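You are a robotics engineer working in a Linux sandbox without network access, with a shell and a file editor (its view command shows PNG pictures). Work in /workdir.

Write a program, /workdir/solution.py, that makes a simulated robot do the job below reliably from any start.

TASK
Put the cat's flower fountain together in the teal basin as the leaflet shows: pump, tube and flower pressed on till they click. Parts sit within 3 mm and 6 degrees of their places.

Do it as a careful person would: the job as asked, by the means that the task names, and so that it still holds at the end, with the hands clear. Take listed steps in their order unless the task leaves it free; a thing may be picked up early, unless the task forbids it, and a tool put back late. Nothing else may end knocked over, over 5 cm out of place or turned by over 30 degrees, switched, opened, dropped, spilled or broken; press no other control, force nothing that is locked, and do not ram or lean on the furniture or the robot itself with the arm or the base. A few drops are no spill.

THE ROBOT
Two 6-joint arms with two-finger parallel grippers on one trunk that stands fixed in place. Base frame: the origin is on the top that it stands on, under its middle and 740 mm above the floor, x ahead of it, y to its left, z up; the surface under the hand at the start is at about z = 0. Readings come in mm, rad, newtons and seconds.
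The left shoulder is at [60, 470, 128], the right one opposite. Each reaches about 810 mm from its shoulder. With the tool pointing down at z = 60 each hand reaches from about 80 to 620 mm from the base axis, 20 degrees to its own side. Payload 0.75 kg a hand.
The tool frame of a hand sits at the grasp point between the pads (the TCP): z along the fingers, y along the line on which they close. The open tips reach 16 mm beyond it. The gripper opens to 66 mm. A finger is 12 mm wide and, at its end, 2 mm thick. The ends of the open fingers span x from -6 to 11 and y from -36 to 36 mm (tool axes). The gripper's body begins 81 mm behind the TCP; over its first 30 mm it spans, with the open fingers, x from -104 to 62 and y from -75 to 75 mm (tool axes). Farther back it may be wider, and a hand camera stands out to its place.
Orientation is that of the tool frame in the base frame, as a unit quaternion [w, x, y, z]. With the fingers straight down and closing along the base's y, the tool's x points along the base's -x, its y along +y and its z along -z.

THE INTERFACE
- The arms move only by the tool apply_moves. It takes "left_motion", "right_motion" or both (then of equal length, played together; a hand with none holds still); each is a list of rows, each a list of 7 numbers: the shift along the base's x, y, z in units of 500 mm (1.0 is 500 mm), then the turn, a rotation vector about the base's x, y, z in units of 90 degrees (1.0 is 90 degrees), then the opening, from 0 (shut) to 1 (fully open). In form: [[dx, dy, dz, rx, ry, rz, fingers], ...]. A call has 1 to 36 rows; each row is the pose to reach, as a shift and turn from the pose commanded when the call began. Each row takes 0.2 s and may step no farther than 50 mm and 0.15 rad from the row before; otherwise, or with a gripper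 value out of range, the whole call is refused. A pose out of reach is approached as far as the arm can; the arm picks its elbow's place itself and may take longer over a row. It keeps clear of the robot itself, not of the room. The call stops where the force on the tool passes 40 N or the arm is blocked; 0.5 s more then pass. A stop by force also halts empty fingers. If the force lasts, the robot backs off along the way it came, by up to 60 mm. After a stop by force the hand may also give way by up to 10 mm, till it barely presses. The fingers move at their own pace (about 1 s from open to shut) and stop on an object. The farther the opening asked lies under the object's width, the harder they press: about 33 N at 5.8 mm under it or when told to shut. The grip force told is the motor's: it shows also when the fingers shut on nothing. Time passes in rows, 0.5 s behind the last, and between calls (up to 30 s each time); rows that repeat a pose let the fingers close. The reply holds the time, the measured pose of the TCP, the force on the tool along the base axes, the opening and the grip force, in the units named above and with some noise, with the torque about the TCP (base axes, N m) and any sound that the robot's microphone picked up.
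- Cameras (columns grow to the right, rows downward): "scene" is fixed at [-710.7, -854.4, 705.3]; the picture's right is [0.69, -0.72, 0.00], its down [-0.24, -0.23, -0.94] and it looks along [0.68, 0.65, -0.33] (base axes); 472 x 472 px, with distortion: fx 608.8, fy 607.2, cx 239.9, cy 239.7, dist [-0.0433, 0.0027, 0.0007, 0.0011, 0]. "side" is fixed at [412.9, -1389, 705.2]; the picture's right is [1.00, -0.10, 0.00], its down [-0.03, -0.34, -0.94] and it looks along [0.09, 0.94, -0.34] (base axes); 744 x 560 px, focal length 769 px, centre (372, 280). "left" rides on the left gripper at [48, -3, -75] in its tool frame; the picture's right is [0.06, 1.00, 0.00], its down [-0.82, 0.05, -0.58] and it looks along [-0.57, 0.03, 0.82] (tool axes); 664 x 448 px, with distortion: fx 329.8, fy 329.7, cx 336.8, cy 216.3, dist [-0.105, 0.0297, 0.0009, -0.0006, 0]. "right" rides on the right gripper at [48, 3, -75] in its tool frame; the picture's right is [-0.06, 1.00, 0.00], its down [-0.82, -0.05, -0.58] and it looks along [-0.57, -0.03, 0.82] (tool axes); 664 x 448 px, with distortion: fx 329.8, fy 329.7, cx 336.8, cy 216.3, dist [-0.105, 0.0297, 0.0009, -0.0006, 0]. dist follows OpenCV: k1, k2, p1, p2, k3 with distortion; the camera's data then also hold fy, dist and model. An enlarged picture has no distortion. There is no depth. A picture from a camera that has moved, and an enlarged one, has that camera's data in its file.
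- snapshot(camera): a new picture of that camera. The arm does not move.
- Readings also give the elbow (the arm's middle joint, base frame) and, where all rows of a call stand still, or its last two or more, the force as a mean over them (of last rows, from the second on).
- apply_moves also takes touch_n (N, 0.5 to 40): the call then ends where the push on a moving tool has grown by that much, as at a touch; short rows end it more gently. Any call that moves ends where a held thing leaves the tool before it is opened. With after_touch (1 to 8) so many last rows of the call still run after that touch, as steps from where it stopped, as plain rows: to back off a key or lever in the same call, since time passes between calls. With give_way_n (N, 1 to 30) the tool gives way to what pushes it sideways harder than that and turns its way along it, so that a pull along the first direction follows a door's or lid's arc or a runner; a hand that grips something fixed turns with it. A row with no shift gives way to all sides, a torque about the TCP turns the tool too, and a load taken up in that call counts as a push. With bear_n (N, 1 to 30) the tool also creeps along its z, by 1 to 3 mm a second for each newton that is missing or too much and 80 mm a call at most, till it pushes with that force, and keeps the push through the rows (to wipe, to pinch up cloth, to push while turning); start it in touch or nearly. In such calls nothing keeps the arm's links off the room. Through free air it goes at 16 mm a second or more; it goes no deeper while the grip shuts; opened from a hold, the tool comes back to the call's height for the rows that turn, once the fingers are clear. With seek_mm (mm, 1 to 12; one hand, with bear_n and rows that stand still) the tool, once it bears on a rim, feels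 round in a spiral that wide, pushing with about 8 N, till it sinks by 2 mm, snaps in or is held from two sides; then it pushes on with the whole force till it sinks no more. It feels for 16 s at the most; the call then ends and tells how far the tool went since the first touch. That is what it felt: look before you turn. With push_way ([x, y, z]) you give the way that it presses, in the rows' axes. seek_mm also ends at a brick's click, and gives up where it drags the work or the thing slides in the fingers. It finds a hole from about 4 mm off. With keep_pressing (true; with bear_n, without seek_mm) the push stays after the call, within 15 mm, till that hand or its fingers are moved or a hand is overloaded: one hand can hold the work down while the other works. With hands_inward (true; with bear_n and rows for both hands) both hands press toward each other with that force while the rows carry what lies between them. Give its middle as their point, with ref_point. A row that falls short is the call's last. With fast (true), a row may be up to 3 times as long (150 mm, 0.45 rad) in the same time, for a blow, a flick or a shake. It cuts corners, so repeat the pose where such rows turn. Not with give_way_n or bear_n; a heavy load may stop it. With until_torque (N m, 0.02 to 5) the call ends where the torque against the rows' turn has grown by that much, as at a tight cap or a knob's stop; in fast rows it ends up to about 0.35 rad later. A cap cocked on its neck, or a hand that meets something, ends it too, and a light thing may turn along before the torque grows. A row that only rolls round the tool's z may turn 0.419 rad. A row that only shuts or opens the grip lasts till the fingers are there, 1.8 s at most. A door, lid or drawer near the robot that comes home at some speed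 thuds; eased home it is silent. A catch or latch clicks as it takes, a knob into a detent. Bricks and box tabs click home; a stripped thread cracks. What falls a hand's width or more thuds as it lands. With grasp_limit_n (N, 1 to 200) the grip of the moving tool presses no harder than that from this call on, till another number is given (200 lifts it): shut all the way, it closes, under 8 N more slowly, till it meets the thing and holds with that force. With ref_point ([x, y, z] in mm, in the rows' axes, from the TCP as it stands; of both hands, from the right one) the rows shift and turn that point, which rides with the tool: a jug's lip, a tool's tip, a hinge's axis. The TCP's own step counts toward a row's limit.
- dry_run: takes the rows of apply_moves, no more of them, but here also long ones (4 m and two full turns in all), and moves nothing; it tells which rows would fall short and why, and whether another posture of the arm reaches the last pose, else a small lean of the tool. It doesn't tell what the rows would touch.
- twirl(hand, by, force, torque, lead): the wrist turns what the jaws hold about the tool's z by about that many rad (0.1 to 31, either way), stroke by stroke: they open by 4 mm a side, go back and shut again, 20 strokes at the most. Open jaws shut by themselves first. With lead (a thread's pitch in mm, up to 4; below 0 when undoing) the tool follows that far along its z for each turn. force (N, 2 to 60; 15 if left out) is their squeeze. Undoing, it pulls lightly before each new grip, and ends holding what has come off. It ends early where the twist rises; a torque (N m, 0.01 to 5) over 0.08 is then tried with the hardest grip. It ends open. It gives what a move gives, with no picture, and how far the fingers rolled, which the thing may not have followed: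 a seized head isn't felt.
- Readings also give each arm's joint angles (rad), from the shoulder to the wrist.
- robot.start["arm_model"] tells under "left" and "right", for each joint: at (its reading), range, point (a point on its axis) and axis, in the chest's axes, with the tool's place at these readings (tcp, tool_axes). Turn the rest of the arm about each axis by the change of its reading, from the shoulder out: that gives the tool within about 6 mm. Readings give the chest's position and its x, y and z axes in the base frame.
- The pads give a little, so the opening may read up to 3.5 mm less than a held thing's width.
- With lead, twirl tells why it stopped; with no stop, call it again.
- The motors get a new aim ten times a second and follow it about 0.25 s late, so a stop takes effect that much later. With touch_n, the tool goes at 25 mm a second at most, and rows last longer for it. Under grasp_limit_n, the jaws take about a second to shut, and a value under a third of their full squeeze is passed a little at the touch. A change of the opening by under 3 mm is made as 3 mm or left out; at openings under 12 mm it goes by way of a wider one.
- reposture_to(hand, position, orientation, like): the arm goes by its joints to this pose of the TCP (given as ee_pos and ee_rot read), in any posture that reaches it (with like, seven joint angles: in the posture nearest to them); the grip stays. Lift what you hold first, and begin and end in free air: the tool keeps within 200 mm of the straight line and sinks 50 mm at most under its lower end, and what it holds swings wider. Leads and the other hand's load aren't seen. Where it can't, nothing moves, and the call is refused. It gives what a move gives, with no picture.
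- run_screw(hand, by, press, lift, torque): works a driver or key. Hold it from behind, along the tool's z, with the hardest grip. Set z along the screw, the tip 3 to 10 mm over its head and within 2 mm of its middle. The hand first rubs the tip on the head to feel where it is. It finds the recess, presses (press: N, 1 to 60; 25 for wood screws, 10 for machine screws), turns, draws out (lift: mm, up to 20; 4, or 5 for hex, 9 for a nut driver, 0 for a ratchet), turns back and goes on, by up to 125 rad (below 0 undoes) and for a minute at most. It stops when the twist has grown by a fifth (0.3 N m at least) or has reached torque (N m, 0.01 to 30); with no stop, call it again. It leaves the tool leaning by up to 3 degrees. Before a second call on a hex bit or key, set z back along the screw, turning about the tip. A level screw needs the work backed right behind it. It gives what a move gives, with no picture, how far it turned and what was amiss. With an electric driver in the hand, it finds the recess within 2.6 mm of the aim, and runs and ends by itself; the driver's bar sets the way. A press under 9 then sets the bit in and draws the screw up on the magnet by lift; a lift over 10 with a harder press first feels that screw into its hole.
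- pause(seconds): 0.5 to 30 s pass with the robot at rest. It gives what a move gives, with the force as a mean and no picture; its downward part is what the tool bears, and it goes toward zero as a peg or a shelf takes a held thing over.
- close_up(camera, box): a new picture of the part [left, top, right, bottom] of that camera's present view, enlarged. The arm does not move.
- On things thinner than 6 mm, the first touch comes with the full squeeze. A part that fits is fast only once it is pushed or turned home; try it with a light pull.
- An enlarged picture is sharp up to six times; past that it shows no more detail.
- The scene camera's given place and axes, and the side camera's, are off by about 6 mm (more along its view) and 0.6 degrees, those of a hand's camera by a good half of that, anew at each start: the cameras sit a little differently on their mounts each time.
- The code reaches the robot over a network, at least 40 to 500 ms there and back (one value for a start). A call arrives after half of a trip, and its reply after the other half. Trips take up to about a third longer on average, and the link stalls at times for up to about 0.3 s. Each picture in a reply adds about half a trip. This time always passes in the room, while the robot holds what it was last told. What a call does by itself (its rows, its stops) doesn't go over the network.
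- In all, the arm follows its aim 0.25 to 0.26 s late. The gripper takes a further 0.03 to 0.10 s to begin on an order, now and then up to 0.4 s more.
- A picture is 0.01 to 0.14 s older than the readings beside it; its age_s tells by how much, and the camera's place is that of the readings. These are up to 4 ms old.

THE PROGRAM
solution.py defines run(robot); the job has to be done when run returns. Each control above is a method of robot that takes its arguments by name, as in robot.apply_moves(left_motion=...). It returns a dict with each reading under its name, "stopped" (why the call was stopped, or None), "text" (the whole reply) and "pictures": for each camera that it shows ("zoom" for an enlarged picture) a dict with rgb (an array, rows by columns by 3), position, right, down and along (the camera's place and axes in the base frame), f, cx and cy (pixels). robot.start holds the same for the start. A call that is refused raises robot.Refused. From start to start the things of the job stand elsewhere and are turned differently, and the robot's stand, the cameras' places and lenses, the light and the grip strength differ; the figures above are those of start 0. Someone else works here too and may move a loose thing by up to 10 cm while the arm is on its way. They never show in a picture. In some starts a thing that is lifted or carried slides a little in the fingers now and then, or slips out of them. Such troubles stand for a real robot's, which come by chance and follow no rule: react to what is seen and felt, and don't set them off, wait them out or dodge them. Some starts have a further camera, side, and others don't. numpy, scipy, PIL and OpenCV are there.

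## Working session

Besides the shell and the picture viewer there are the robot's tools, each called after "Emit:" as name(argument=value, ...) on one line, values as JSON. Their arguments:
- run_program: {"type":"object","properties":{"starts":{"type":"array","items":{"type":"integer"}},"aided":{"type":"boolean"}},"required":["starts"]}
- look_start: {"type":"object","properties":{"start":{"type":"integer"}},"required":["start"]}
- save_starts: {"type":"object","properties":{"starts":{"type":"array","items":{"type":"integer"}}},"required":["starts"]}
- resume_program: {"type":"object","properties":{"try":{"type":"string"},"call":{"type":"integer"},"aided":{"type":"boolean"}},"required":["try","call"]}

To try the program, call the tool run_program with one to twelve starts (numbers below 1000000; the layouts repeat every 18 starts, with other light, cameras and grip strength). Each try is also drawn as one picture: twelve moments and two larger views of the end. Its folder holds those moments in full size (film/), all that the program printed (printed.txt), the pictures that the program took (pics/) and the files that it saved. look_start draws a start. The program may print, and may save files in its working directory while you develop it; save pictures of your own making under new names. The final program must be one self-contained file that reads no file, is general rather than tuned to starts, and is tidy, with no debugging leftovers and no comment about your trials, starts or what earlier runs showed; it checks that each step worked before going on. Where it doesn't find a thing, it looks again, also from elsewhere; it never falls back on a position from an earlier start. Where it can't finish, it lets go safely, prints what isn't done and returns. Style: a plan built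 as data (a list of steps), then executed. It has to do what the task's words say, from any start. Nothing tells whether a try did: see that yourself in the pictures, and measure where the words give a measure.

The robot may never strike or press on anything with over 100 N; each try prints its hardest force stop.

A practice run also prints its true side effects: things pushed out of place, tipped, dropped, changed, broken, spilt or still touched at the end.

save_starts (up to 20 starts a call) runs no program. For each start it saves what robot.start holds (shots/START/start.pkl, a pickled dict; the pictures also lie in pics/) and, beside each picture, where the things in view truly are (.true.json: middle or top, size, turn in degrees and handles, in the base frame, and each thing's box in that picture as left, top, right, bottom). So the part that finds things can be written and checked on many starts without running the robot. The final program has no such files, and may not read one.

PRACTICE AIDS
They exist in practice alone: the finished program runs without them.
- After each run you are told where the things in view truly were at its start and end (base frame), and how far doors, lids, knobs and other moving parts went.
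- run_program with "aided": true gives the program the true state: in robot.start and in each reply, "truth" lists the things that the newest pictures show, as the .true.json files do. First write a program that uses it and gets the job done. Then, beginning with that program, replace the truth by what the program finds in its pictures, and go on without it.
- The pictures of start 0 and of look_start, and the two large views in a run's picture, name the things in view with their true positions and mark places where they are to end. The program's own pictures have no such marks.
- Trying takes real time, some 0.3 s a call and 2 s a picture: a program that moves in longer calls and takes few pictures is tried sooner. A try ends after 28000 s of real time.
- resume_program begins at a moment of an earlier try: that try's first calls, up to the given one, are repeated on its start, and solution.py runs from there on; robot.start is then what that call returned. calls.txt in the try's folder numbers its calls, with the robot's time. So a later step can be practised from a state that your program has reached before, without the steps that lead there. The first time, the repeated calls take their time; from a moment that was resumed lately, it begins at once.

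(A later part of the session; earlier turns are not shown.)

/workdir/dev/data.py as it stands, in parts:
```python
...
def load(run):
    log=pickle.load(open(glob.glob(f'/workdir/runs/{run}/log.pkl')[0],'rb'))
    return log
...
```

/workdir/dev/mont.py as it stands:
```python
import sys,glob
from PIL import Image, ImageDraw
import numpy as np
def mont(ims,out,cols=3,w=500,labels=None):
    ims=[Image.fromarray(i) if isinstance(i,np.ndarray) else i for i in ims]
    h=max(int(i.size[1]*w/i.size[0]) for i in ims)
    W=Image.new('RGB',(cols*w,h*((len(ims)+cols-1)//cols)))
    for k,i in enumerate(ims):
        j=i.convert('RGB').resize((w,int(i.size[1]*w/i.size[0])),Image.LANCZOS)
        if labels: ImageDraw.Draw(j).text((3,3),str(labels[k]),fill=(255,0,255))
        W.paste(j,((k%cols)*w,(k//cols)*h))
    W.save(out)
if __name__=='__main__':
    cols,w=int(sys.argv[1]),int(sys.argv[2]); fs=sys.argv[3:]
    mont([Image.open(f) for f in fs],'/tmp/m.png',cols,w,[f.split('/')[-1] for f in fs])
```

Emit:
run_program(starts=[106,107,108,109,110,111,112,114], aided=true)

```text
start 106: the program ran to its end; ended at 326 s after 204 calls; force stops 1, the hardest at 46 N; side effects: none; picture: runs/019_start106/film.png
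truly, at the start (base frame, mm): fountain basin middle [212.0, 41.0, 39.0], turned -97.0 degrees; foam collar middle [237.0, 184.0, 19.0], turned -97.0 degrees; filter dish middle [345.0, 299.0, 18.0], turned -97.0 degrees; charcoal pod middle [123.0, -71.0, 15.0], turned -97.0 degrees; charcoal pod middle [198.0, -100.0, 15.0], turned -97.0 degrees; drinking disc middle [277.0, -241.0, 21.0], turned -97.0 degrees; fountain pump middle [153.0, 172.0, 30.0], turned -97.0 degrees; riser tube middle [173.0, 243.0, 42.0], turned -97.0 degrees; flower spout middle [123.0, -161.0, 24.0], turned -97.0 degrees; flower fountain board middle [254.0, 36.0, 12.0], turned -97.0 degrees; flower fountain leaflet middle [602.0, 409.0, 133.0], turned -94.0 degrees; green t-shirt middle [311.0, -452.0, 32.0], its own corners (two of the hem, then the upper outer ends) [[315.0, -531.0, 1.0], [307.0, -459.0, 1.0], [409.0, -403.0, 1.0], [234.0, -507.0, 1.0]], the middle of its top edge [333.0, -368.0, 5.0], 20% lying open
truly, at the end (base frame, mm): fountain basin middle [212.0, 41.0, 39.0], turned -97.0 degrees; foam collar middle [188.0, 210.0, 37.0], turned 63.0 degrees; filter dish middle [345.0, 299.0, 18.0], turned -97.0 degrees; charcoal pod middle [123.0, -71.0, 15.0], turned -97.0 degrees; charcoal pod middle [198.0, -100.0, 15.0], turned -97.0 degrees; drinking disc middle [277.0, -241.0, 21.0], turned -97.0 degrees; fountain pump middle [212.0, 41.0, 38.0], turned -41.0 degrees; riser tube middle [173.0, 243.0, 42.0], turned -97.0 degrees; flower spout middle [123.0, -161.0, 24.0], turned -97.0 degrees; green t-shirt middle [311.0, -452.0, 32.0], its own corners (two of the hem, then the upper outer ends) [[315.0, -531.0, 1.0], [307.0, -459.0, 1.0], [409.0, -403.0, 1.0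], [234.0, -507.0, 1.0]], the middle of its top edge [333.0, -368.0, 5.0], 20% lying open; flower fountain leaflet middle [602.0, 409.0, 133.0], turned -94.0 degrees; flower fountain board middle [254.0, 36.0, 12.0], turned -97.0 degrees
At the pump: rehearsed drop
At the collar: rehearsed drop
At the collar: the collar was not found
Not done: collar, tube, dish, pod, pod, disc, flower

start 107: the program ran to its end; ended at 238 s after 126 calls; force stops 0; side effects: none; picture: runs/019_start107/film.png
truly, at the start (base frame, mm): fountain basin middle [231.0, 47.0, 39.0], turned -94.0 degrees; foam collar middle [249.0, 191.0, 19.0], turned -94.0 degrees; filter dish middle [351.0, 311.0, 18.0], turned -94.0 degrees; charcoal pod middle [148.0, -69.0, 15.0], turned -94.0 degrees; charcoal pod middle [224.0, -95.0, 15.0], turned -94.0 degrees; drinking disc middle [310.0, -232.0, 21.0], turned -94.0 degrees; fountain pump middle [166.0, 175.0, 30.0], turned -94.0 degrees; riser tube middle [183.0, 247.0, 42.0], turned -94.0 degrees; flower spout middle [152.0, -159.0, 24.0], turned -94.0 degrees; flower fountain board middle [273.0, 44.0, 12.0], turned -94.0 degrees; flower fountain leaflet middle [583.0, 418.0, 133.0], turned -92.0 degrees; green t-shirt middle [311.0, -452.0, 32.0], its own corners (two of the hem, then the upper outer ends) [[315.0, -531.0, 1.0], [307.0, -459.0, 1.0], [409.0, -403.0, 1.0], [234.0, -507.0, 1.0]], the middle of its top edge [333.0, -368.0, 5.0], 20% lying open
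truly, at the end (base frame, mm): fountain basin middle [231.0, 47.0, 39.0], turned -94.0 degrees; foam collar middle [249.0, 191.0, 19.0], turned -94.0 degrees; filter dish middle [351.0, 311.0, 18.0], turned -94.0 degrees; charcoal pod middle [148.0, -69.0, 15.0], turned -94.0 degrees; charcoal pod middle [224.0, -95.0, 15.0], turned -94.0 degrees; drinking disc middle [310.0, -232.0, 21.0], turned -94.0 degrees; fountain pump middle [183.0, 56.0, 35.0], turned -97.0 degrees; riser tube middle [183.0, 247.0, 42.0], turned -94.0 degrees; flower spout middle [152.0, -159.0, 24.0], turned -94.0 degrees; green t-shirt middle [311.0, -452.0, 32.0], its own corners (two of the hem, then the upper outer ends) [[315.0, -531.0, 1.0], [307.0, -459.0, 1.0], [409.0, -403.0, 1.0], [234.0, -507.0, 1.0]], the middle of its top edge [333.0, -368.0, 5.0], 20% lying open; flower fountain leaflet middle [583.0, 418.0, 133.0], turned -92.0 degrees; flower fountain board middle [273.0, 44.0, 12.0], turned -94.0 degrees
At the pump: rehearsed drop
At the pump: the pump was not found
Not done: pump, collar, tube, dish, pod, pod, disc, flower

start 108: the program ran to its end; ended at 834 s after 524 calls; force stops 0; side effects: none; picture: runs/019_start108/film.png
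truly, at the start (base frame, mm): fountain basin middle [254.0, -19.0, 39.0], turned -94.0 degrees; foam collar middle [272.0, 125.0, 19.0], turned -94.0 degrees; filter dish middle [374.0, 245.0, 18.0], turned -94.0 degrees; charcoal pod middle [171.0, -135.0, 15.0], turned -94.0 degrees; charcoal pod middle [248.0, -161.0, 15.0], turned -94.0 degrees; drinking disc middle [334.0, -298.0, 21.0], turned -94.0 degrees; fountain pump middle [189.0, 108.0, 30.0], turned -94.0 degrees; riser tube middle [206.0, 180.0, 42.0], turned -94.0 degrees; flower spout middle [176.0, -226.0, 24.0], turned -94.0 degrees; flower fountain board middle [296.0, -22.0, 12.0], turned -94.0 degrees; green t-shirt middle [361.0, -502.0, 32.0], its own corners (two of the hem, then the upper outer ends) [[365.0, -581.0, 1.0], [357.0, -509.0, 1.0], [459.0, -453.0, 1.0], [284.0, -557.0, 1.0]], the middle of its top edge [383.0, -418.0, 5.0], 20% lying open; flower fountain leaflet middle [658.0, 369.0, 133.0], turned -90.0 degrees
truly, at the end (base frame, mm): fountain basin middle [254.0, -19.0, 39.0], turned -94.0 degrees; foam collar middle [254.0, -19.0, 34.0], turned -79.0 degrees; filter dish middle [254.0, -20.0, 64.0], turned -93.0 degrees; charcoal pod middle [256.0, 23.0, 64.0], turned -99.0 degrees; charcoal pod middle [252.0, -63.0, 64.0], turned -103.0 degrees; drinking disc middle [253.0, -19.0, 86.0], turned -99.0 degrees; fountain pump middle [254.0, -19.0, 38.0], turned -107.0 degrees; riser tube middle [254.0, -19.0, 80.0], turned -89.0 degrees; flower spout middle [254.0, -19.0, 119.0], turned -92.0 degrees; green t-shirt middle [361.0, -502.0, 32.0], its own corners (two of the hem, then the upper outer ends) [[365.0, -581.0, 1.0], [357.0, -509.0, 1.0], [459.0, -453.0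, 1.0], [284.0, -557.0, 1.0]], the middle of its top edge [383.0, -418.0, 5.0], 20% lying open; flower fountain leaflet middle [658.0, 369.0, 133.0], turned -90.0 degrees; flower fountain board middle [296.0, -22.0, 12.0], turned -94.0 degrees
At the pump: the basin is no longer where it was
At the pump: stopped in row 4 (left hand): the held thing left the tool; the commanded pose is now the measured one
At the collar: rehearsed drop
At the dish: stopped in row 8 (left hand): the held thing left the tool; the commanded pose is now the measured one
At the dish: stopped in row 9 (left hand): the held thing left the tool; the commanded pose is now the measured one
At the pod: rehearsed drop
At the disc: stopped in row 9 (right hand): the held thing left the tool; the commanded pose is now the measured one
The fountain is put together.

start 109: the program ran to its end; ended at 646 s after 427 calls; force stops 0; side effects: none; picture: runs/019_start109/film.png
truly, at the start (base frame, mm): fountain basin middle [217.0, 13.0, 39.0], turned -88.0 degrees; foam collar middle [220.0, 158.0, 19.0], turned -88.0 degrees; filter dish middle [310.0, 288.0, 18.0], turned -88.0 degrees; charcoal pod middle [147.0, -111.0, 15.0], turned -88.0 degrees; charcoal pod middle [225.0, -129.0, 15.0], turned -88.0 degrees; drinking disc middle [325.0, -256.0, 21.0], turned -88.0 degrees; fountain pump middle [140.0, 133.0, 30.0], turned -88.0 degrees; riser tube middle [149.0, 206.0, 42.0], turned -88.0 degrees; flower spout middle [160.0, -201.0, 24.0], turned -88.0 degrees; flower fountain board middle [259.0, 14.0, 12.0], turned -88.0 degrees; resin cartridge middle [372.0, -155.0, -142.0], turned -90.0 degrees; flower fountain leaflet middle [558.0, 402.0, 133.0],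 turned -89.0 degrees; green t-shirt middle [311.0, -452.0, 32.0], its own corners (two of the hem, then the upper outer ends) [[315.0, -531.0, 1.0], [307.0, -459.0, 1.0], [409.0, -403.0, 1.0], [234.0, -507.0, 1.0]], the middle of its top edge [333.0, -368.0, 5.0], 20% lying open; filter housing middle [368.0, 392.0, -110.0], turned -90.0 degrees; filter base middle [316.0, 120.0, -141.0], turned -90.0 degrees
truly, at the end (base frame, mm): fountain basin middle [217.0, 13.0, 39.0], turned -89.0 degrees; foam collar middle [217.0, 13.0, 34.0], turned -88.0 degrees; filter dish middle [217.0, 13.0, 64.0], turned -91.0 degrees; charcoal pod middle [216.0, -31.0, 64.0], turned -91.0 degrees; charcoal pod middle [218.0, 57.0, 64.0], turned -89.0 degrees; drinking disc middle [216.0, 13.0, 86.0], turned -91.0 degrees; riser tube middle [217.0, 13.0, 80.0], turned -86.0 degrees; flower spout middle [217.0, 13.0, 119.0], turned -89.0 degrees; green t-shirt middle [311.0, -452.0, 32.0], its own corners (two of the hem, then the upper outer ends) [[315.0, -531.0, 1.0], [307.0, -459.0, 1.0], [409.0, -403.0, 1.0], [234.0, -507.0, 1.0]], the middle of its top edge [333.0, -368.0, 5.0], 20% lying open; flower fountain leaflet middle [558.0, 402.0, 133.0], turned -89.0 degrees; filter housing middle [368.0, 392.0, -110.0], turned -90.0 degrees; filter housing middle [368.0, 492.0, -110.0], turned -90.0 degrees; flower fountain board middle [259.0, 14.0, 12.0], turned -88.0 degrees; resin cartridge middle [372.0, -155.0, -142.0], turned -90.0 degrees
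truly, parts that move: brown carton back bottom flap turns from 90 (shut) to 0 (open) degrees: 0 at the start, 0 to 0 on the way, 0 at the end; brown carton left bottom flap turns from 90 (shut) to 0 (open) degrees: 0 at the start, 0 to 0 on the way, 0 at the end
At the pump: rehearsed drop
At the pump: the pump is no longer where it was
At the pump: the pump is no longer where it was
At the tube: rehearsed drop
At the dish: rehearsed drop
At the disc: rehearsed drop
At the flower: rehearsed drop
The fountain is put together.

start 110: the program ran to its end; ended at 944 s after 525 calls; force stops 0; side effects: none; picture: runs/019_start110/film.png
truly, at the start (base frame, mm): fountain basin middle [236.0, 54.0, 39.0], turned -95.0 degrees; foam collar middle [257.0, 198.0, 19.0], turned -95.0 degrees; filter dish middle [361.0, 316.0, 18.0], turned -95.0 degrees; charcoal pod middle [152.0, -60.0, 15.0], turned -95.0 degrees; charcoal pod middle [227.0, -88.0, 15.0], turned -95.0 degrees; drinking disc middle [311.0, -226.0, 21.0], turned -95.0 degrees; fountain pump middle [174.0, 182.0, 30.0], turned -95.0 degrees; riser tube middle [192.0, 254.0, 42.0], turned -95.0 degrees; flower spout middle [154.0, -151.0, 24.0], turned -95.0 degrees; flower fountain board middle [278.0, 50.0, 12.0], turned -95.0 degrees; flower fountain leaflet middle [589.0, 416.0, 133.0], turned -93.0 degrees
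truly, at the end (base frame, mm): fountain basin middle [234.0, 61.0, 39.0], turned -95.0 degrees; foam collar middle [233.0, 61.0, 34.0], turned -80.0 degrees; filter dish middle [233.0, 60.0, 64.0], turned -96.0 degrees; charcoal pod middle [237.0, 103.0, 64.0], turned 92.0 degrees; charcoal pod middle [229.0, 17.0, 64.0], turned -98.0 degrees; drinking disc middle [233.0, 62.0, 86.0], turned -94.0 degrees; fountain pump middle [234.0, 61.0, 38.0], turned -96.0 degrees; riser tube middle [234.0, 61.0, 80.0], turned -94.0 degrees; flower spout middle [234.0, 61.0, 119.0], turned -105.0 degrees; green t-shirt middle [311.0, -452.0, 32.0], its own corners (two of the hem, then the upper outer ends) [[315.0, -531.0, 1.0], [307.0, -459.0, 1.0], [409.0, -403.0, 1.0], [234.0, -507.0, 1.0]], the middle of its top edge [333.0, -368.0, 5.0], 20% lying open; flower fountain leaflet middle [589.0, 416.0, 133.0], turned -93.0 degrees; flower fountain board middle [278.0, 50.0, 12.0], turned -95.0 degrees
At the collar: rehearsed drop
At the collar: stopped in row 9 (left hand): the held thing left the tool; the commanded pose is now the measured one
At the pod: the pod is no longer where it was
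At the pod: rehearsed drop
At the pod: the pod is no longer where it was
At the pod: the pod is no longer where it was
At the pod: the pod is no longer where it was
At the disc: rehearsed drop
At the flower: rehearsed drop
The fountain is put together.

start 111: the program ran to its end; ended at 288 s after 183 calls; force stops 0; side effects: none; picture: runs/019_start111/film.png
truly, at the start (base frame, mm): fountain basin middle [274.0, -33.0, 39.0], turned -89.0 degrees; foam collar middle [279.0, 112.0, 19.0], turned -89.0 degrees; filter dish middle [370.0, 241.0, 18.0], turned -89.0 degrees; charcoal pod middle [202.0, -156.0, 15.0], turned -89.0 degrees; charcoal pod middle [280.0, -175.0, 15.0], turned -89.0 degrees; drinking disc middle [379.0, -303.0, 21.0], turned -89.0 degrees; fountain pump middle [198.0, 88.0, 30.0], turned -89.0 degrees; riser tube middle [208.0, 161.0, 42.0], turned -89.0 degrees; flower spout middle [215.0, -246.0, 24.0], turned -89.0 degrees; flower fountain board middle [316.0, -32.0, 12.0], turned -89.0 degrees; green t-shirt middle [361.0, -502.0, 32.0], its own corners (two of the hem, then the upper outer ends) [[365.0, -581.0, 1.0], [357.0, -509.0, 1.0], [459.0, -453.0, 1.0], [284.0, -557.0, 1.0]], the middle of its top edge [383.0, -418.0, 5.0], 20% lying open; resin cartridge middle [422.0, -205.0, -142.0], turned -90.0 degrees; filter base middle [366.0, 70.0, -141.0], turned -90.0 degrees; water purifier board middle [310.0, 70.0, -168.0], turned -90.0 degrees; filter housing middle [418.0, 342.0, -110.0], turned -90.0 degrees
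truly, at the end (base frame, mm): fountain basin middle [274.0, -33.0, 39.0], turned -89.0 degrees; foam collar middle [274.0, -33.0, 34.0], turned -89.0 degrees; filter dish middle [370.0, 241.0, 18.0], turned -89.0 degrees; charcoal pod middle [202.0, -156.0, 15.0], turned -89.0 degrees; charcoal pod middle [280.0, -175.0, 15.0], turned -89.0 degrees; drinking disc middle [379.0, -303.0, 21.0], turned -89.0 degrees; fountain pump middle [274.0, -33.0, 38.0], turned -89.0 degrees; riser tube middle [274.0, -33.0, 82.0], turned -83.0 degrees; flower spout middle [215.0, -246.0, 24.0], turned -89.0 degrees; green t-shirt middle [361.0, -502.0, 32.0], its own corners (two of the hem, then the upper outer ends) [[365.0, -581.0, 1.0], [357.0, -509.0, 1.0], [459.0, -453.0, 1.0], [284.0, -557.0, 1.0]], the middle of its top edge [383.0, -418.0, 5.0], 20% lying open; filter housing middle [418.0, 342.0, -110.0], turned -90.0 degrees; flower fountain leaflet middle [662.0, 367.0, 133.0], turned -91.0 degrees; flower fountain board middle [316.0, -32.0, 12.0], turned -89.0 degrees; resin cartridge middle [422.0, -205.0, -142.0], turned -90.0 degrees
truly, parts that move: brown carton back bottom flap turns from 90 (shut) to 0 (open) degrees: 0 at the start, 0 to 0 on the way, 0 at the end; brown carton left bottom flap turns from 90 (shut) to 0 (open) degrees: 0 at the start, 0 to 0 on the way, 0 at the end
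At the tube: rehearsed drop
At the tube: the tube was not found
Not done: tube, dish, pod, pod, disc, flower

start 112: the program ran to its end; ended at 540 s after 348 calls; force stops 0; side effects: none; picture: runs/019_start112/film.png
truly, at the start (base frame, mm): fountain basin middle [269.0, 17.0, 39.0], turned -96.0 degrees; foam collar middle [292.0, 161.0, 19.0], turned -96.0 degrees; filter dish middle [398.0, 277.0, 18.0], turned -96.0 degrees; charcoal pod middle [182.0, -96.0, 15.0], turned -96.0 degrees; charcoal pod middle [258.0, -124.0, 15.0], turned -96.0 degrees; drinking disc middle [339.0, -264.0, 21.0], turned -96.0 degrees; fountain pump middle [209.0, 147.0, 30.0], turned -96.0 degrees; riser tube middle [228.0, 218.0, 42.0], turned -96.0 degrees; flower spout middle [183.0, -187.0, 24.0], turned -96.0 degrees; flower fountain board middle [311.0, 13.0, 12.0], turned -96.0 degrees; sediment cartridge middle [330.0, -210.0, -142.0], turned -90.0 degrees; filter housing middle [418.0, 342.0, -110.0], turned -90.0 degrees; resin cartridge middle [422.0, -205.0, -142.0], turned -90.0 degrees; filter base middle [366.0, 70.0, -141.0], turned -90.0 degrees; flower fountain leaflet middle [651.0, 365.0, 133.0], turned -87.0 degrees; water purifier board middle [310.0, 70.0, -168.0], turned -90.0 degrees
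truly, at the end (base frame, mm): fountain basin middle [269.0, 17.0, 39.0], turned -96.0 degrees; foam collar middle [269.0, 17.0, 34.0], turned -81.0 degrees; filter dish middle [269.0, 16.0, 64.0], turned -98.0 degrees; charcoal pod middle [274.0, 59.0, 64.0], turned -98.0 degrees; charcoal pod middle [263.0, -27.0, 64.0], turned -96.0 degrees; drinking disc middle [269.0, 16.0, 86.0], turned -97.0 degrees; riser tube middle [269.0, 17.0, 80.0], turned -109.0 degrees; flower spout middle [269.0, 17.0, 119.0], turned -100.0 degrees; green t-shirt middle [361.0, -502.0, 32.0], its own corners (two of the hem, then the upper outer ends) [[365.0, -581.0, 1.0], [357.0, -509.0, 1.0], [459.0, -453.0, 1.0], [284.0, -557.0, 1.0]], the middle of its top edge [383.0, -418.0, 5.0], 20% lying open; filter housing middle [418.0, 342.0, -110.0], turned -90.0 degrees; flower fountain leaflet middle [651.0, 365.0, 133.0], turned -87.0 degrees; sediment cartridge middle [330.0, -210.0, -142.0], turned -90.0 degrees; resin cartridge middle [422.0, -205.0, -142.0], turned -90.0 degrees; flower fountain board middle [311.0, 13.0, 12.0], turned -96.0 degrees
truly, parts that move: brown carton back bottom flap turns from 90 (shut) to 0 (open) degrees: 0 at the start, 0 to 0 on the way, 0 at the end; brown carton left bottom flap turns from 90 (shut) to 0 (open) degrees: 0 at the start, 0 to 0 on the way, 0 at the end
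At the pump: rehearsed drop
At the tube: rehearsed drop
The fountain is put together.

start 114: the program ran to its end; ended at 302 s after 166 calls; force stops 0; side effects: none; picture: runs/019_start114/film.png
truly, at the start (base frame, mm): fountain basin middle [226.0, 13.0, 39.0], turned -91.0 degrees; foam collar middle [235.0, 158.0, 19.0], turned -91.0 degrees; filter dish middle [329.0, 284.0, 18.0], turned -91.0 degrees; charcoal pod middle [151.0, -108.0, 15.0], turned -91.0 degrees; charcoal pod middle [229.0, -129.0, 15.0], turned -91.0 degrees; drinking disc middle [323.0, -260.0, 21.0], turned -91.0 degrees; fountain pump middle [153.0, 136.0, 30.0], turned -91.0 degrees; riser tube middle [165.0, 209.0, 42.0], turned -91.0 degrees; flower spout middle [161.0, -198.0, 24.0], turned -91.0 degrees; flower fountain board middle [268.0, 13.0, 12.0], turned -91.0 degrees; green t-shirt middle [311.0, -452.0, 32.0], its own corners (two of the hem, then the upper outer ends) [[315.0, -531.0, 1.0], [307.0, -459.0, 1.0], [409.0, -403.0, 1.0], [234.0, -507.0, 1.0]], the middle of its top edge [333.0, -368.0, 5.0], 20% lying open; flower fountain leaflet middle [578.0, 410.0, 133.0], turned -88.0 degrees
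truly, at the end (base frame, mm): fountain basin middle [226.0, 14.0, 39.0], turned -91.0 degrees; foam collar middle [232.0, 47.0, 42.0], turned -85.0 degrees; filter dish middle [329.0, 284.0, 18.0], turned -91.0 degrees; charcoal pod middle [151.0, -108.0, 15.0], turned -91.0 degrees; charcoal pod middle [229.0, -129.0, 15.0], turned -91.0 degrees; drinking disc middle [323.0, -260.0, 21.0], turned -91.0 degrees; fountain pump middle [226.0, 14.0, 38.0], turned -96.0 degrees; riser tube middle [165.0, 209.0, 42.0], turned -91.0 degrees; flower spout middle [161.0, -198.0, 24.0], turned -91.0 degrees; green t-shirt middle [311.0, -452.0, 32.0], its own corners (two of the hem, then the upper outer ends) [[315.0, -531.0, 1.0], [307.0, -459.0, 1.0], [409.0, -403.0, 1.0], [234.0, -507.0, 1.0]], the middle of its top edge [333.0, -368.0, 5.0], 20% lying open; flower fountain leaflet middle [578.0, 410.0, 133.0], turned -88.0 degrees; flower fountain board middle [268.0, 13.0, 12.0], turned -91.0 degrees
At the collar: rehearsed drop
At the collar: the collar was not found
Not done: collar, tube, dish, pod, pod, disc, flower
```

```bash
cd /workdir; grep -B4 -A3 'left the tool' runs/019_start108/log.txt | grep -v 'stack score' | cut -c1-200; echo ======; grep -B4 -A3 'left the tool' runs/019_start110/log.txt | grep -v 'stack score' | cut -c1-200
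```

```text
 77 above [-0.3  1.1 24.3]
 79   [33] see pump score 0.84 seen 355 moved [-0.8  0.1  0.4] turned [-0.1 -0.6 -0.0] 
 79 down [-0.5  1.5  1.4]
 80 gripped 36.5 33.1
 82 STOPPED stopped in row 4 (left hand): the held thing left the tool; the commanded pose is now the measured one
 82 TROUBLE pump stopped in row 4 (left hand): the held thing left the tool; the commanded pose is now the measured one [([-50.0, 100.0, -9.0], [8.0, 52.0], 0)]
--
225 down [-1.2 -0.9  0.9]
226 gripped 27.1 33.3
229 MISCHIEF dish (-30, 50)
230 STOPPED stopped in row 8 (left hand): the held thing left the tool; the commanded pose is now the measured one
230 TROUBLE dish stopped in row 8 (left hand): the held thing left the tool; the commanded pose is now the measured one [([113.0, 265.0, -21.0], [8.0, 28.0], 0)]
--
256   [93] see dish score 0.82 seen 1677 moved [ 0.1  0.0 -0.0] turned [ 0.0 -0.0  0.0] 
256 down [ 1.2 -0.4  0.4]
257 gripped 27.1 33.1
261 STOPPED stopped in row 9 (left hand): the held thing left the tool; the commanded pose is now the measured one
261 TROUBLE dish stopped in row 9 (left hand): the held thing left the tool; the commanded pose is now the measured one [([107.0, 267.0, -21.0], [8.0, 28.0], 0)]
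--
421   [156] see disc score 0.83 seen 894 moved [-0.2 -0.0  0.1] turned [0.0 0.0 0.0] 
421 down [ 1.5  0.9 -0.0]
422 gripped 28.8 32.8
426 STOPPED stopped in row 9 (right hand): the held thing left the tool; the commanded pose is now the measured one
426 TROUBLE disc stopped in row 9 (right hand): the held thing left the tool; the commanded pose is now the measured one [([70.0, -280.0, -18.0], [8.0, 34.0], 0)]
434   [159] spot disc score 0.40 seen 1544 moved [0.1 0.5 0.0] turned [-0.5 -0.0 -0.8] trust 0.40 at [252.0 -16.0  68.0]
======
 71   [39] see collar score 0.85 seen 697 moved [-1.5 -0.5  0.6] turned [0.2 0.1 0.0] 
 71 above [-0.6  1.6 26.5]
 73   [40] see collar score 0.86 seen 753 moved [ 0.1 -0.2 -0.1] turned [0.2 0.2 0.0] 
 73 down [-0.4  1.8 -0.1]
 74 STOPPED stopped in row 3 (left hand): the held thing left the tool; the commanded pose is now the measured one
 75 gripped 52.8 0.3
 75 MISCHIEF collar -1
 77 SOUND heard thud
--
109   [50] see collar score 0.84 seen 676 moved [-1.1 -0.0  0.7] turned [0.0 0.7 0.0] 
109 above [ 0.6  1.0 23.7]
111   [51] see collar score 0.85 seen 753 moved [ 0.4 -0.1 -0.1] turned [-0.1  0.7  0.0] 
111 down [ 0.7 -0.6  0.1]
112 STOPPED stopped in row 4 (left hand): the held thing left the tool; the commanded pose is now the measured one
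113 gripped 52.8 0.6
117   [52] part score 0.83 seen 693 moved [-0.3  0.2  1.4] turned [ 0.1  0.6 -1.5] near 0.83 wide 0.83
--
121 over [ 0.2 -0.2  4.7] tilt 0.8 [([1.0, -1.0, 22.0], [50.0, 73.0], 0)]
122 lower 14 [ 0.9 -0.2 14.7] tilt [ 0.6 -0.5 -0.1] F [1.2 0.1 1.2] w 53.5
123 lower -2 [ 2.4 -0.5  4.7] tilt [ 0.7 -1.1  0.1] F [-4.1  0.2 12.2] w 54.5
123 STUCK 4.688227629962732
124 STOPPED stopped in row 9 (left hand): the held thing left the tool; the commanded pose is now the measured one
124 TROUBLE collar stopped in row 9 (left hand): the held thing left the tool; the commanded pose is now the measured one [([1.0, -1.0, 30.0], [54.0, 84.0], 8)]
--
159   [66] see collar score 0.84 seen 688 moved [-0.6 -0.4  0.4] turned [-0.1  0.6  0.0] 
159 above [-0.9 -0.2 24.7]
161   [67] see collar score 0.86 seen 765 moved [ 0.2  0.1 -0.2] turned [-0.2  0.6  0.0] 
161 down [-0.2 -0.7  0.4]
162 STOPPED stopped in row 5 (left hand): the held thing left the tool; the commanded pose is now the measured one
163 gripped 53.1 0.1
167   [68] part score 0.79 seen 697 moved [-0.5  0.7  2.2] turned [ 0.2  0.7 -0.7] near 0.80 wide 0.79
```

```bash
cd /workdir/dev; python3 - <<'E'
import data
log = data.load('019_start108')
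def tr(q,kind): return [(t['centre'],t['foot_top_z'],t.get('tilt')) for t in (q.get('truth') or []) if kind in t['name']]
for lo,hi,side,kind in ((80,85,'left','pump'),(226,232,'left','dish'),(257,263,'left','dish'),(422,428,'right','disc')):
    for j in range(lo,hi):
        n,k,q = log[j]
        s=[x for x in k if x.endswith('motion')]
        rows = k[s[0]] if s else None
        print(j,n,s and s[0][:1],len(rows) if rows else '', rows and [round(x*500) for x in rows[-1][:3]], q.get(side+'_ee_pos'), q.get(side+'_width'), q.get(side+'_finger_force'), q.get('heard'), q.get('time_s'), tr(q,kind), (q.get('stopped') or '')[:20])
    print()
print(log[82][2]['text'])
E
sed -n 1,200p ../runs/019_start108/log.txt | grep -n "MISCHIEF\|TROUBLE\|gripped" | cut -c1-150
```

```text
80 apply_moves l 6 [0, 0, 0] [185.1, 97.3, 39.6] 36.5 33.1 None 129.3 [([190.0, 106.0, 30.0], [8.0, 52.0], 0)] 
81 apply_moves l 7 [0, 0, 100] [184.2, 100.2, 125.6] 36.5 32.9 None 131.3 [([189.0, 109.0, 116.0], [93.0, 139.0], 2)] 
82 apply_moves l 5 [68, -123, -14] [228.9, 13.4, 122.5] 0.0 22.7 None 133.3 [([204.0, 81.0, 30.0], [8.0, 52.0], 0)] stopped in row 4 (le
83 apply_moves l 6 [0, 0, 0] [228.5, 13.3, 122.5] 52.3 0.1 None 135.9 [([204.0, 81.0, 30.0], [8.0, 52.0], 0)] 
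84 apply_moves l 7 [0, 0, 60] [228.6, 13.2, 170.8] 52.3 0.0 None 138.0 [([204.0, 81.0, 30.0], [8.0, 52.0], 0)] 

226 apply_moves l 6 [0, 0, 0] [371.4, 240.8, 33.6] 27.1 33.3 None 350.0 [([373.0, 244.0, 18.0], [8.0, 28.0], 0)] 
227 apply_moves r 8 [-152, 165, -60] [371.4, 240.7, 33.6] 27.1 33.2 None 352.3 [([373.0, 244.0, 18.0], [8.0, 28.0], 0)] 
228 apply_moves r 1 [0, 0, -4] [371.4, 240.7, 33.6] 27.1 32.8 None 353.1 [([373.0, 244.0, 18.0], [8.0, 28.0], 0)] 
229 snapshot []  None None None None None None [([373.0, 244.0, 18.0], [8.0, 28.0], 0)] 
230 apply_moves l 10 [0, 0, 142] [368.3, 242.1, 121.2] 0.0 24.7 None 355.9 [([367.0, 246.0, 18.0], [8.0, 28.0], 0)] stopped in row 8 (le
231 apply_moves l 6 [0, 0, 0] [367.9, 241.8, 121.3] 41.6 0.0 None 358.3 [([367.0, 246.0, 18.0], [8.0, 28.0], 0)] 

257 apply_moves l 6 [0, 0, 0] [365.8, 239.5, 33.1] 27.1 33.1 None 402.5 [([366.0, 246.0, 18.0], [8.0, 28.0], 0)] 
258 apply_moves r 8 [-152, 165, -60] [365.8, 239.5, 33.1] 27.1 33.4 None 404.8 [([366.0, 246.0, 18.0], [8.0, 28.0], 0)] 
259 apply_moves r 1 [0, 0, -4] [365.8, 239.5, 33.1] 27.1 32.5 None 405.6 [([366.0, 246.0, 18.0], [8.0, 28.0], 0)] 
260 snapshot []  None None None None None None [([366.0, 246.0, 18.0], [8.0, 28.0], 0)] 
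261 apply_moves l 10 [0, 0, 140] [362.3, 241.3, 133.4] 0.0 26.0 None 408.7 [([361.0, 248.0, 18.0], [8.0, 28.0], 0)] stopped in row 9 (le
262 apply_moves l 6 [0, 0, 0] [362.5, 241.3, 133.5] 42.2 0.1 None 411.2 [([361.0, 248.0, 18.0], [8.0, 28.0], 0)] 

422 apply_moves r 6 [0, 0, 0] [332.6, -294.2, 36.0] 28.8 32.8 None 672.4 [([332.0, -297.0, 21.0], [8.0, 34.0], 0)] 
423 apply_moves l 9 [-149, -206, -60] [332.6, -294.2, 36.0] 28.8 32.2 None 674.9 [([332.0, -297.0, 21.0], [8.0, 34.0], 0)] 
424 apply_moves l 1 [0, 0, -1] [332.6, -294.2, 36.0] 28.8 33.0 None 675.7 [([332.0, -297.0, 21.0], [8.0, 34.0], 0)] 
425 snapshot []  None None None None None None [([332.0, -297.0, 21.0], [8.0, 34.0], 0)] 
426 apply_moves r 10 [0, 0, 141] [327.4, -296.3, 138.4] 0.0 25.7 None 679.1 [([324.0, -299.0, 21.0], [8.0, 34.0], 0)] stopped in row 9 (ri
427 apply_moves r 6 [0, 0, 0] [327.2, -296.4, 138.5] 44.3 0.0 None 681.6 [([324.0, -299.0, 21.0], [8.0, 34.0], 0)] 

time_s: 133.3
left_ee_pos: [228.9, 13.4, 122.5]
left_ee_rot: [0.103, 0.56, 0.819, -0.071]
left_contact_force: [0.3, 0.1, -0.5]
left_torque: [-0.04, 0.0, 0.02]
left_width: 0.0
left_finger_force: 22.7
left_joint angles: [1.218, 0.309, 0.0, 1.531, -0.002, 1.051, 0.019]
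left_elbow: [111.1, 331.1, 395.9]
right_ee_pos: [321.3, -373.6, 230.5]
right_ee_rot: [0.008, -0.177, 0.984, 0.0]
right_contact_force: [-0.2, 0.4, -0.2]
right_torque: [-0.01, -0.01, 0.0]
right_width: 65.9
right_finger_force: 0.1
right_joint angles: [0.356, -0.276, 0.0, 1.855, -0.003, 1.546, -0.002]
right_elbow: [36.9, -479.1, 433.1]
left joints allow a turn about the tool's z of: [2.967, -2.967]
chest position: [-0.2, 0.1, 127.9]
chest axes: [[1.0, 0.0, 0.0], [0.0, 1.0, 0.0], [0.0, 0.0, 1.0]]
stopped in row 4 (left hand): the held thing left the tool; the commanded pose is now the measured one
27: 41 gripped 36.5 33.3
28: 41 MISCHIEF pump (40, 30)
31: 45 TROUBLE pump the basin is no longer where it was [([38.0, 30.0, 67.0], [84.0, 129.0], 1)]
46: 80 gripped 36.5 33.1
48: 82 TROUBLE pump stopped in row 4 (left hand): the held thing left the tool; the commanded pose is now the measured one [([-50.0, 100.0, -9.0], [8.
60:107 gripped 36.1 32.4
88:139 gripped 53.1 0.3
89:139 MISCHIEF collar -0.5
90:143 TROUBLE collar rehearsed drop [([13.0, 148.0, -20.0], [8.0, 30.0], 0)]
101:170 gripped 53.1 0.9
121:198 gripped 15.8 33.0
145:226 gripped 27.1 33.3
147:229 MISCHIEF dish (-30, 50)
149:230 TROUBLE dish stopped in row 8 (left hand): the held thing left the tool; the commanded pose is now the measured one [([113.0, 265.0, -21.0], [
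162:257 gripped 27.1 33.1
165:261 TROUBLE dish stopped in row 9 (left hand): the held thing left the tool; the commanded pose is now the measured one [([107.0, 267.0, -21.0], [
177:288 gripped 26.9 33.0
```

```bash
cd /workdir; for s in 111 106; do echo "=== $s"; grep -A22 MISCHIEF runs/019_start$s/log.txt | tail -n 23| cut -c1-190; done; grep -B3 -A3 STOPPED runs/019_start106/log.txt | cut -c1-250 | tail -20
```

```text
=== 111
107 MISCHIEF tube 1
110   [49] part score 0.82 seen 214 moved [ 2.2 -4.6  0.9] turned [-3.2 -1.8 -0.0] near 0.47 wide 0.82
110   [50] stack score 0.77 seen 1727 moved [-0.1  0.1 -0.0] turned [-0.0 -0.0  0.0] 
114 TROUBLE tube rehearsed drop [([0.0, 0.0, 43.0], [48.0, 116.0], 0)]
119   [51] stack score 0.68 seen 3145 moved [0.5 0.3 0.7] turned [ 0.1 -0.0  0.0] 
124   [52] stack score 0.71 seen 3083 moved [-1.9 -2.7 -0.1] turned [ 0.1 -0.1  0.0] 
129   [53] stack score 0.70 seen 1987 moved [-0.8 -0.9 -0.1] turned [-0.3  0.1  0.0] 
132   [54] stack score 0.66 seen 1935 moved [ 1.1 -0.9 -1.0] turned [0.0 0.1 0.0] 
135   [55] stack score 0.71 seen 2537 moved [0.1 0.6 0.8] turned [ 0.2 -0.2  0.0] 
140   [56] stack score 0.69 seen 3052 moved [-1.1  3.3  0.7] turned [0.1 0.1 0.0] 
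143   [57] stack score 0.65 seen 2354 moved [ 1.5  0.4 -0.5] turned [ 0.2 -0.3  0.0] 
146   [58] stack score 0.68 seen 2451 moved [ 1.2 -0.7 -0.6] turned [-0.4  0.3  0.0] 
147   [59] spot pod score 0.43 seen 417 moved [ 0.8 -0.9  1.6] turned [ 0.5 -0.2 -0.0] trust 0.42 at [ 554.0 -354.0    7.0]
152   [60] stack score 0.94 seen 61 moved [4.3 4.3 6.2] turned [-0.0 -4.0 -0.0] 
155   [61] stack score 0.69 seen 2969 moved [0.7 1.9 0.7] turned [ 0.1 -0.1  0.0] 
158   [62] stack score 0.85 seen 106 moved [ 2.0 -0.4  1.9] turned [ 0.6 -2.6 -0.0] 
161   [63] stack score 0.73 seen 3168 moved [ 1.2 -0.9 -0.5] turned [-0.0  0.0  0.0] 
164   [64] stack score 0.63 seen 185 moved [-0.2 -3.2 -3.2] turned [ 0.0  0.4 -0.0] 
169   [65] stack score 0.87 seen 419 moved [3.9 8.1 3.9] turned [1.5 0.5 0.0] 
172   [66] stack score 0.64 seen 2745 moved [-2.2 -8.7  7.8] turned [-0.3 -1.8 -0.0] 
175   [67] stack score 0.73 seen 1527 moved [ 8.8 15.3  1.9] turned [ 0.8  0.1 -0.0] 
178   [68] stack score 0.69 seen 3303 moved [ -3.9 -12.9   3.2] turned [-0.6 -0.7 -0.0] 
181   [69] stack score 0.74 seen 187 moved [ 9.8 17.2 -4.5] turned [ 1.0 -1.2  0.0] 
=== 106
118 MISCHIEF collar 0.5
123 TROUBLE collar rehearsed drop [([-24.0, 169.0, -2.0], [3.0, 70.0], 54)]
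133   [53] stack score 0.77 seen 2834 moved [-3.0 -2.0  0.8] turned [-0.2  0.1  0.0] 
138   [54] stack score 0.67 seen 3143 moved [ 0.2 -0.2 -0.2] turned [-0.1 -0.0  0.0] 
143   [55] stack score 0.77 seen 2273 moved [0.6 4.1 1.4] turned [-0.1  0.0  0.0] 
146   [56] stack score 0.73 seen 2212 moved [-1.8 -1.2 -0.1] turned [-0.4 -0.0  0.0] 
149   [57] stack score 0.69 seen 1062 moved [-1.3 -2.7 -1.2] turned [0.1 0.4 0.0] 
154   [58] stack score 0.64 seen 2416 moved [-1.7  3.4 -2.2] turned [0.4 0.1 0.0] 
157   [59] stack score 0.68 seen 1089 moved [ 1.6 -0.9  0.8] turned [ 0.1  0.1 -0.0] 
158   [60] spot pod score 0.91 seen 544 moved [ 0.2 -0.8  1.0] turned [-0.8  0.2 -0.0] trust 0.91 at [130.0 -78.0   5.0]
161   [61] stack score 0.71 seen 993 moved [ 1.7  1.4 -4.2] turned [-0.7 -0.1  0.0] 
166   [62] stack score 0.00 seen 0 moved [0.0 0.0 0.0] turned [0.0 0.0 0.0] 
167   [63] spot pod score 0.25 seen 557 moved [-0.0  0.8 -0.2] turned [ 0.0 -0.0  0.0] trust 0.25 at [541.0 257.0   0.0]
170   [64] stack score 0.64 seen 2995 moved [ 3.0 -2.5  1.3] turned [ 0.1 -0.5 -0.0] 
171   [65] spot pod score 0.95 seen 627 moved [ 0.1 -0.5 -0.3] turned [-0.4 -0.0 -0.0] trust 0.95 at [119.0 -71.0   6.0]
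174   [66] stack score 0.75 seen 984 moved [-6.0 10.9  4.1] turned [ 1.4 -1.1  0.0] 
175   [67] spot disc score 0.46 seen 1575 moved [ 0.1 -0.3 -0.7] turned [-0.1 -0.2  1.2] trust 0.46 at [340.0 291.0  26.0]
175   [68] spot dish score 0.84 seen 2203 moved [-0.0 -0.0 -0.0] turned [-0.0 -0.2  0.0] trust 0.84 at [339.0 290.0  11.0]
176   [69] spot pod score 0.22 seen 638 moved [ 0.8 -0.5 -0.2] turned [ 0.3 -0.0 -0.0] trust 0.18 at [527.0 243.0  26.0]
179   [70] stack score 0.72 seen 3007 moved [  0.6  -4.9 -16.1] turned [0.2 1.6 0.0] 
182   [71] stack score 0.70 seen 371 moved [-1.7 -0.4 -1.4] turned [ 0.3 -0.6  0.0] 
187   [72] stack score 0.00 seen 0 moved [0.0 0.0 0.0] turned [0.0 0.0 0.0] 
190   [73] stack score 0.66 seen 3201 moved [ 0.6 -4.9  3.5] turned [0.4 0.1 0.0] 
 43 gripped 36.3 27.8
 43 MISCHIEF pump -0.3
 47 TROUBLE pump rehearsed drop [([-63.0, 140.0, -9.0], [8.0, 53.0], 0)]
 50 STOPPED stopped in row 6 (left hand): the force on the tool passed its limit at 46 N (the readings are from after the stop); the commanded pose is now the measured one
 51 STOPPED stopped in row 3 (left hand): the force on the tool changed by as much as was asked; the commanded pose now lies on the row's line, as far along as the tool got
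 58   [25] stack score 0.76 seen 2756 moved [ 2.3 -0.9  1.1] turned [ 0.3 -0.4  0.0] 
 63   [26] stack score 0.66 seen 2822 moved [-2.5 -4.3  4.6] turned [0.3 0.1 0.0] 
 68   [27] stack score 0.74 seen 2193 moved [0.3 4.2 1.1] turned [-0.1  0.1  0.0] 
--
114 above [ 0.9 -0.7 27.5]
116   [52] see collar score 0.82 seen 749 moved [-0.2  0.2  0.0] turned [-0.7  0.2  0.0] 
116 down [ 1.2 -0.9 -0.3]
117 STOPPED stopped in row 2 (left hand): the held thing left the tool; the commanded pose is now the measured one
118 gripped 53.1 0.6
118 MISCHIEF collar 0.5
123 TROUBLE collar rehearsed drop [([-24.0, 169.0, -2.0], [3.0, 70.0], 54)]
```

```bash
cd /workdir && for s in 109 110; do echo "=== $s"; grep -B7 'TROUBLE.*no longer' runs/019_start$s/log.txt | cut -c1-190; done; grep -h "IN BASIN" runs/019*/log.txt | cut -c1-170; for k in pump collar tube dish pod disc flower; do echo -n "$k: "; grep -h -B1 "CONFIRM $k" runs/019*/log.txt | grep colour | awk '{printf "%s ", $3}'; echo; done
```

```text
=== 109
 71   [27] stack score 0.58 seen 2084 moved [ 1.8 -0.0  2.2] turned [ 0.3  0.3 -0.0] 
 74   [28] stack score 0.61 seen 1453 moved [ 1.4  0.6 -0.7] turned [-0.2  0.6  0.0] 
 75   [29] spot pod score 0.73 seen 521 moved [0.4 1.0 1.3] turned [ 0.7 -1.6 -0.0] trust 0.73 at [141.0 116.0  -1.0]
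 75   [30] spot pump score 0.89 seen 425 moved [0.7 1.2 2.0] turned [ 1.1 -1.3  0.0] trust 0.89 at [147.0 123.0   3.0]
 75 pick pump yaw -55 of -70 open 64 room 17
 78   [31] see pump score 0.72 seen 401 moved [-5.9 -2.9  2.4] turned [-0.6 -0.5 -0.0] 
 81   [32] see pump score 0.18 seen 419 moved [ 1.1  7.2 -1.7] turned [ 0.4 -0.0 -0.0] 
 81 TROUBLE pump the pump is no longer where it was [([-63.0, 158.0, -9.0], [8.0, 52.0], 0)]
 83 pick pump yaw -70 of -70 open 64 room 9
 86   [33] see pump score 0.19 seen 391 moved [-16.2  23.0  -0.3] turned [-0.1 -0.3 -0.0] 
 87   [34] spot pump score 0.85 seen 472 moved [-0.2 -0.2  1.1] turned [-0.3 -0.2  0.0] trust 0.85 at [155.0 163.0   6.0]
 87   [35] spot pod score 0.74 seen 526 moved [-1.0  0.1  1.9] turned [0.1 2.1 0.0] trust 0.74 at [158.0 161.0  13.0]
 87 TROUBLE pump the pump is no longer where it was [([-63.0, 158.0, -9.0], [8.0, 52.0], 0)]
=== 110
255 pick pod yaw 45 of 75 open 66 room 8
258   [104] see pod score 0.73 seen 474 moved [-18.0  23.3  -1.0] turned [-0.7  0.5 -0.0] 
259   [105] spot pod score 0.90 seen 712 moved [-0.5 -0.3  0.9] turned [ 0.2 -0.5 -0.0] trust 0.90 at [226.0 -75.0   6.0]
260   [106] spot disc score 0.63 seen 682 moved [-0.7  0.3  0.7] turned [0.2 0.3 0.1] trust 0.39 at [ 319.0 -206.0    6.0]
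260 pick pod yaw 75 of 75 open 66 room 20
264   [107] see pod score 0.73 seen 474 moved [ 0.8 -0.4 -1.2] turned [-0.6  0.2  0.0] 
267   [108] see pod score 0.13 seen 466 moved [-6.1 -4.4 -1.7] turned [ 0.0 -0.0 -0.0] 
267 TROUBLE pod the pod is no longer where it was [([-80.0, -152.0, -24.0], [8.0, 22.0], 0), ([-6.0, -149.0, -24.0], [8.0, 22.0], 0)]
--
292 IN BASIN pod [-34.4 -73.5   1.0] tilt 6.8 [([-38.0, -28.0, 28.0], [56.0, 77.0], 173), ([-6.0, -149.0, -24.0], [8.0, 22.0], 0)]
294 pick pod yaw -157 of -67 open 49 room 4
297   [115] see pod score 0.84 seen 403 moved [  1.3 -11.4   1.2] turned [ 0.7 -0.0  0.1] 
298   [116] spot pod score 0.97 seen 855 moved [-0.0  0.2  0.1] turned [-0.3  0.0  0.0] trust 0.97 at [236.0 -89.0   4.0]
298 pick pod yaw -142 of -67 open 49 room 5
300   [117] see pod score 0.71 seen 371 moved [-1.7 -0.5 -0.8] turned [0.4 5.4 0.0] 
302   [118] see pod score 0.55 seen 427 moved [-0.0  1.5  4.2] turned [-0.3  0.4 -0.0] 
302 TROUBLE pod the pod is no longer where it was [([-38.0, -28.0, 28.0], [56.0, 77.0], 173), ([-6.0, -149.0, -24.0], [8.0, 22.0], 0)]
--
311   [121] see pod score 0.62 seen 291 moved [1.9 0.8 0.5] turned [-1.1 -1.2 -0.0] 
311 down [ 2.7  0.3 -0.9]
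313   [122] see pod score 0.57 seen 440 moved [-2.6  0.8  0.4] turned [-0.1  0.3  0.0] 
313 above [-1.5  1.8 24.1]
315   [123] see pod score 0.59 seen 462 moved [-0.3 -0.1 -1.8] turned [-0.3  0.1 -0.0] 
315 above [-0.7 -1.0 27.0]
317   [124] see pod score 0.55 seen 323 moved [1.0 0.1 0.9] turned [ 0.0 -1.3 -0.0] 
317 TROUBLE pod the pod is no longer where it was [([-39.0, -27.0, 27.0], [56.0, 77.0], 174), ([-6.0, -149.0, -24.0], [8.0, 22.0], 0)]
319 pick pod yaw -142 of -67 open 49 room 4
322   [125] see pod score 0.72 seen 360 moved [-1.2  1.0  0.1] turned [-0.2 -0.2  0.0] 
324   [126] see pod score 0.63 seen 443 moved [-0.5  1.1  0.8] turned [-0.2 -0.8  0.0] 
324 above [-0.3  2.1 24.8]
326   [127] see pod score 0.54 seen 279 moved [1.4 0.3 1.8] turned [ 0.1 -0.8  0.0] 
326 TROUBLE pod the pod is no longer where it was [([-39.0, -27.0, 27.0], [56.0, 77.0], 174), ([-6.0, -149.0, -24.0], [8.0, 22.0], 0)]
254 IN BASIN dish [ 3.2 -0.0  0.9] tilt 0.0 [([0.0, 0.0, 25.0], [54.0, 74.0], 0)]
408 IN BASIN flower [ 1.6 -1.4 -0.6] tilt 0.0 [([0.0, 1.0, 82.0], [105.0, 137.0], 0)]
292 IN BASIN pod [-34.4 -73.5   1.0] tilt 6.8 [([-38.0, -28.0, 28.0], [56.0, 77.0], 173), ([-6.0, -149.0, -24.0], [8.0, 22.0], 0)]
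pump: 0.41 0.59 0.56 0.70 0.78 0.50 0.63 
collar: 0.82 0.82 0.89 0.80 0.77 
tube: 0.04 0.01 0.01 0.05 
dish: 0.66 0.91 0.67 0.69 
pod: 0.99 1.00 1.00 1.00 0.59 0.98 0.98 0.99 
disc: 0.50 0.60 0.72 0.26 
flower: 0.67 0.52 0.39 0.77 0.71 
```

```bash
cd /workdir/dev; python3 - <<'E'
import data
log = data.load('019_start106')
def tr(q,kind): return [(t['centre'],t['foot_top_z'],t.get('tilt')) for t in (q.get('truth') or []) if kind in t['name']]
for lo,hi,side,kind in ((43,54,'left','pump'),):
    for j in range(lo,hi):
        n,k,q = log[j]
        s=[x for x in k if x.endswith('motion')]
        rows = k[s[0]] if s else None
        print(j,n,len(rows) if rows else '', rows and [round(x*500) for x in rows[-1][:3]], rows and round(rows[-1][6]*66), q.get(side+'_ee_pos'), q.get(side+'_width'), q.get(side+'_finger_force'), q.get('heard'), tr(q,kind), (q.get('stopped') or '')[:20])
E
cd ..; grep -h "stack score" runs/01[678]*/log.txt | awk '{print $7}' | sort -n | awk 'NR<=30{printf "%s ",$1} END{print NR}'; grep -h "stack score" runs/01[678]*/log.txt | awk '{print $5}' | sort -n | head -20 | tr '\n' ' '
python3 dev/mont.py 3 520 runs/019_start111/d051_stack.jpg runs/019_start111/d052_stack.jpg $(ls runs/019_start107/d*_stack.jpg | sed -n 7,8p) $(ls runs/019_start114/d*_stack.jpg | tail -18 | head -2)
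```

```text
43 apply_moves 6 [0, 0, 0] 0 [155.6, 169.9, 34.1] 36.3 27.8 None [([153.0, 172.0, 30.0], [8.0, 52.0], 0)] 
44 apply_moves 3 [0, 0, 31] 0 [153.4, 176.9, 55.4] 36.3 27.9 None [([151.0, 179.0, 51.0], [28.0, 74.0], 2)] 
45 apply_moves 6 [0, 0, 0] 43 [153.5, 176.5, 56.2] 43.5 0.0 None [([150.0, 181.0, 30.0], [8.0, 52.0], 0)] 
46 apply_moves 6 [0, 0, 0] 0 [153.5, 175.1, 57.5] 9.0 27.7 None [([149.0, 181.0, 30.0], [8.0, 53.0], 0)] 
47 snapshot  None None None None None None [([149.0, 181.0, 30.0], [8.0, 53.0], 0)] 
48 apply_moves 2 [0, -1, 49] 0 [153.6, 174.8, 103.5] 9.0 27.7 None [([149.0, 181.0, 76.0], [54.0, 99.0], 1)] 
49 apply_moves 8 [0, 0, -72] 0 [159.4, 165.0, 53.5] 9.0 28.2 None [([155.0, 171.0, 30.0], [8.0, 52.0], 0)] 
50 apply_moves 6 [-3, 5, -11] 0 [157.5, 164.6, 53.5] 9.0 27.9 None [([153.0, 171.0, 30.0], [8.0, 52.0], 0)] stopped in row 6 (le
51 apply_moves 4 [0, 0, -10] 0 [157.7, 163.6, 53.4] 9.0 27.8 None [([154.0, 170.0, 30.0], [8.0, 52.0], 0)] stopped in row 3 (le
52 apply_moves 6 [0, 0, 0] 52 [157.2, 164.1, 53.7] 52.2 0.0 None [([172.0, 178.0, 30.0], [8.0, 52.0], 0)] 
53 apply_moves 7 [0, 0, 60] 52 [156.1, 167.5, 106.5] 52.2 0.1 None [([172.0, 180.0, 30.0], [8.0, 52.0], 0)] 
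390 410 432 439 450 459 465 472 475 475 482 484 486 487 490 490 491 491 491 491 492 495 496 496 496 497 502 503 504 511 931
0.47 0.54 0.54 0.54 0.54 0.54 0.54 0.54 0.54 0.54 0.55 0.55 0.55 0.55 0.55 0.55 0.55 0.55 0.55 0.55 
```

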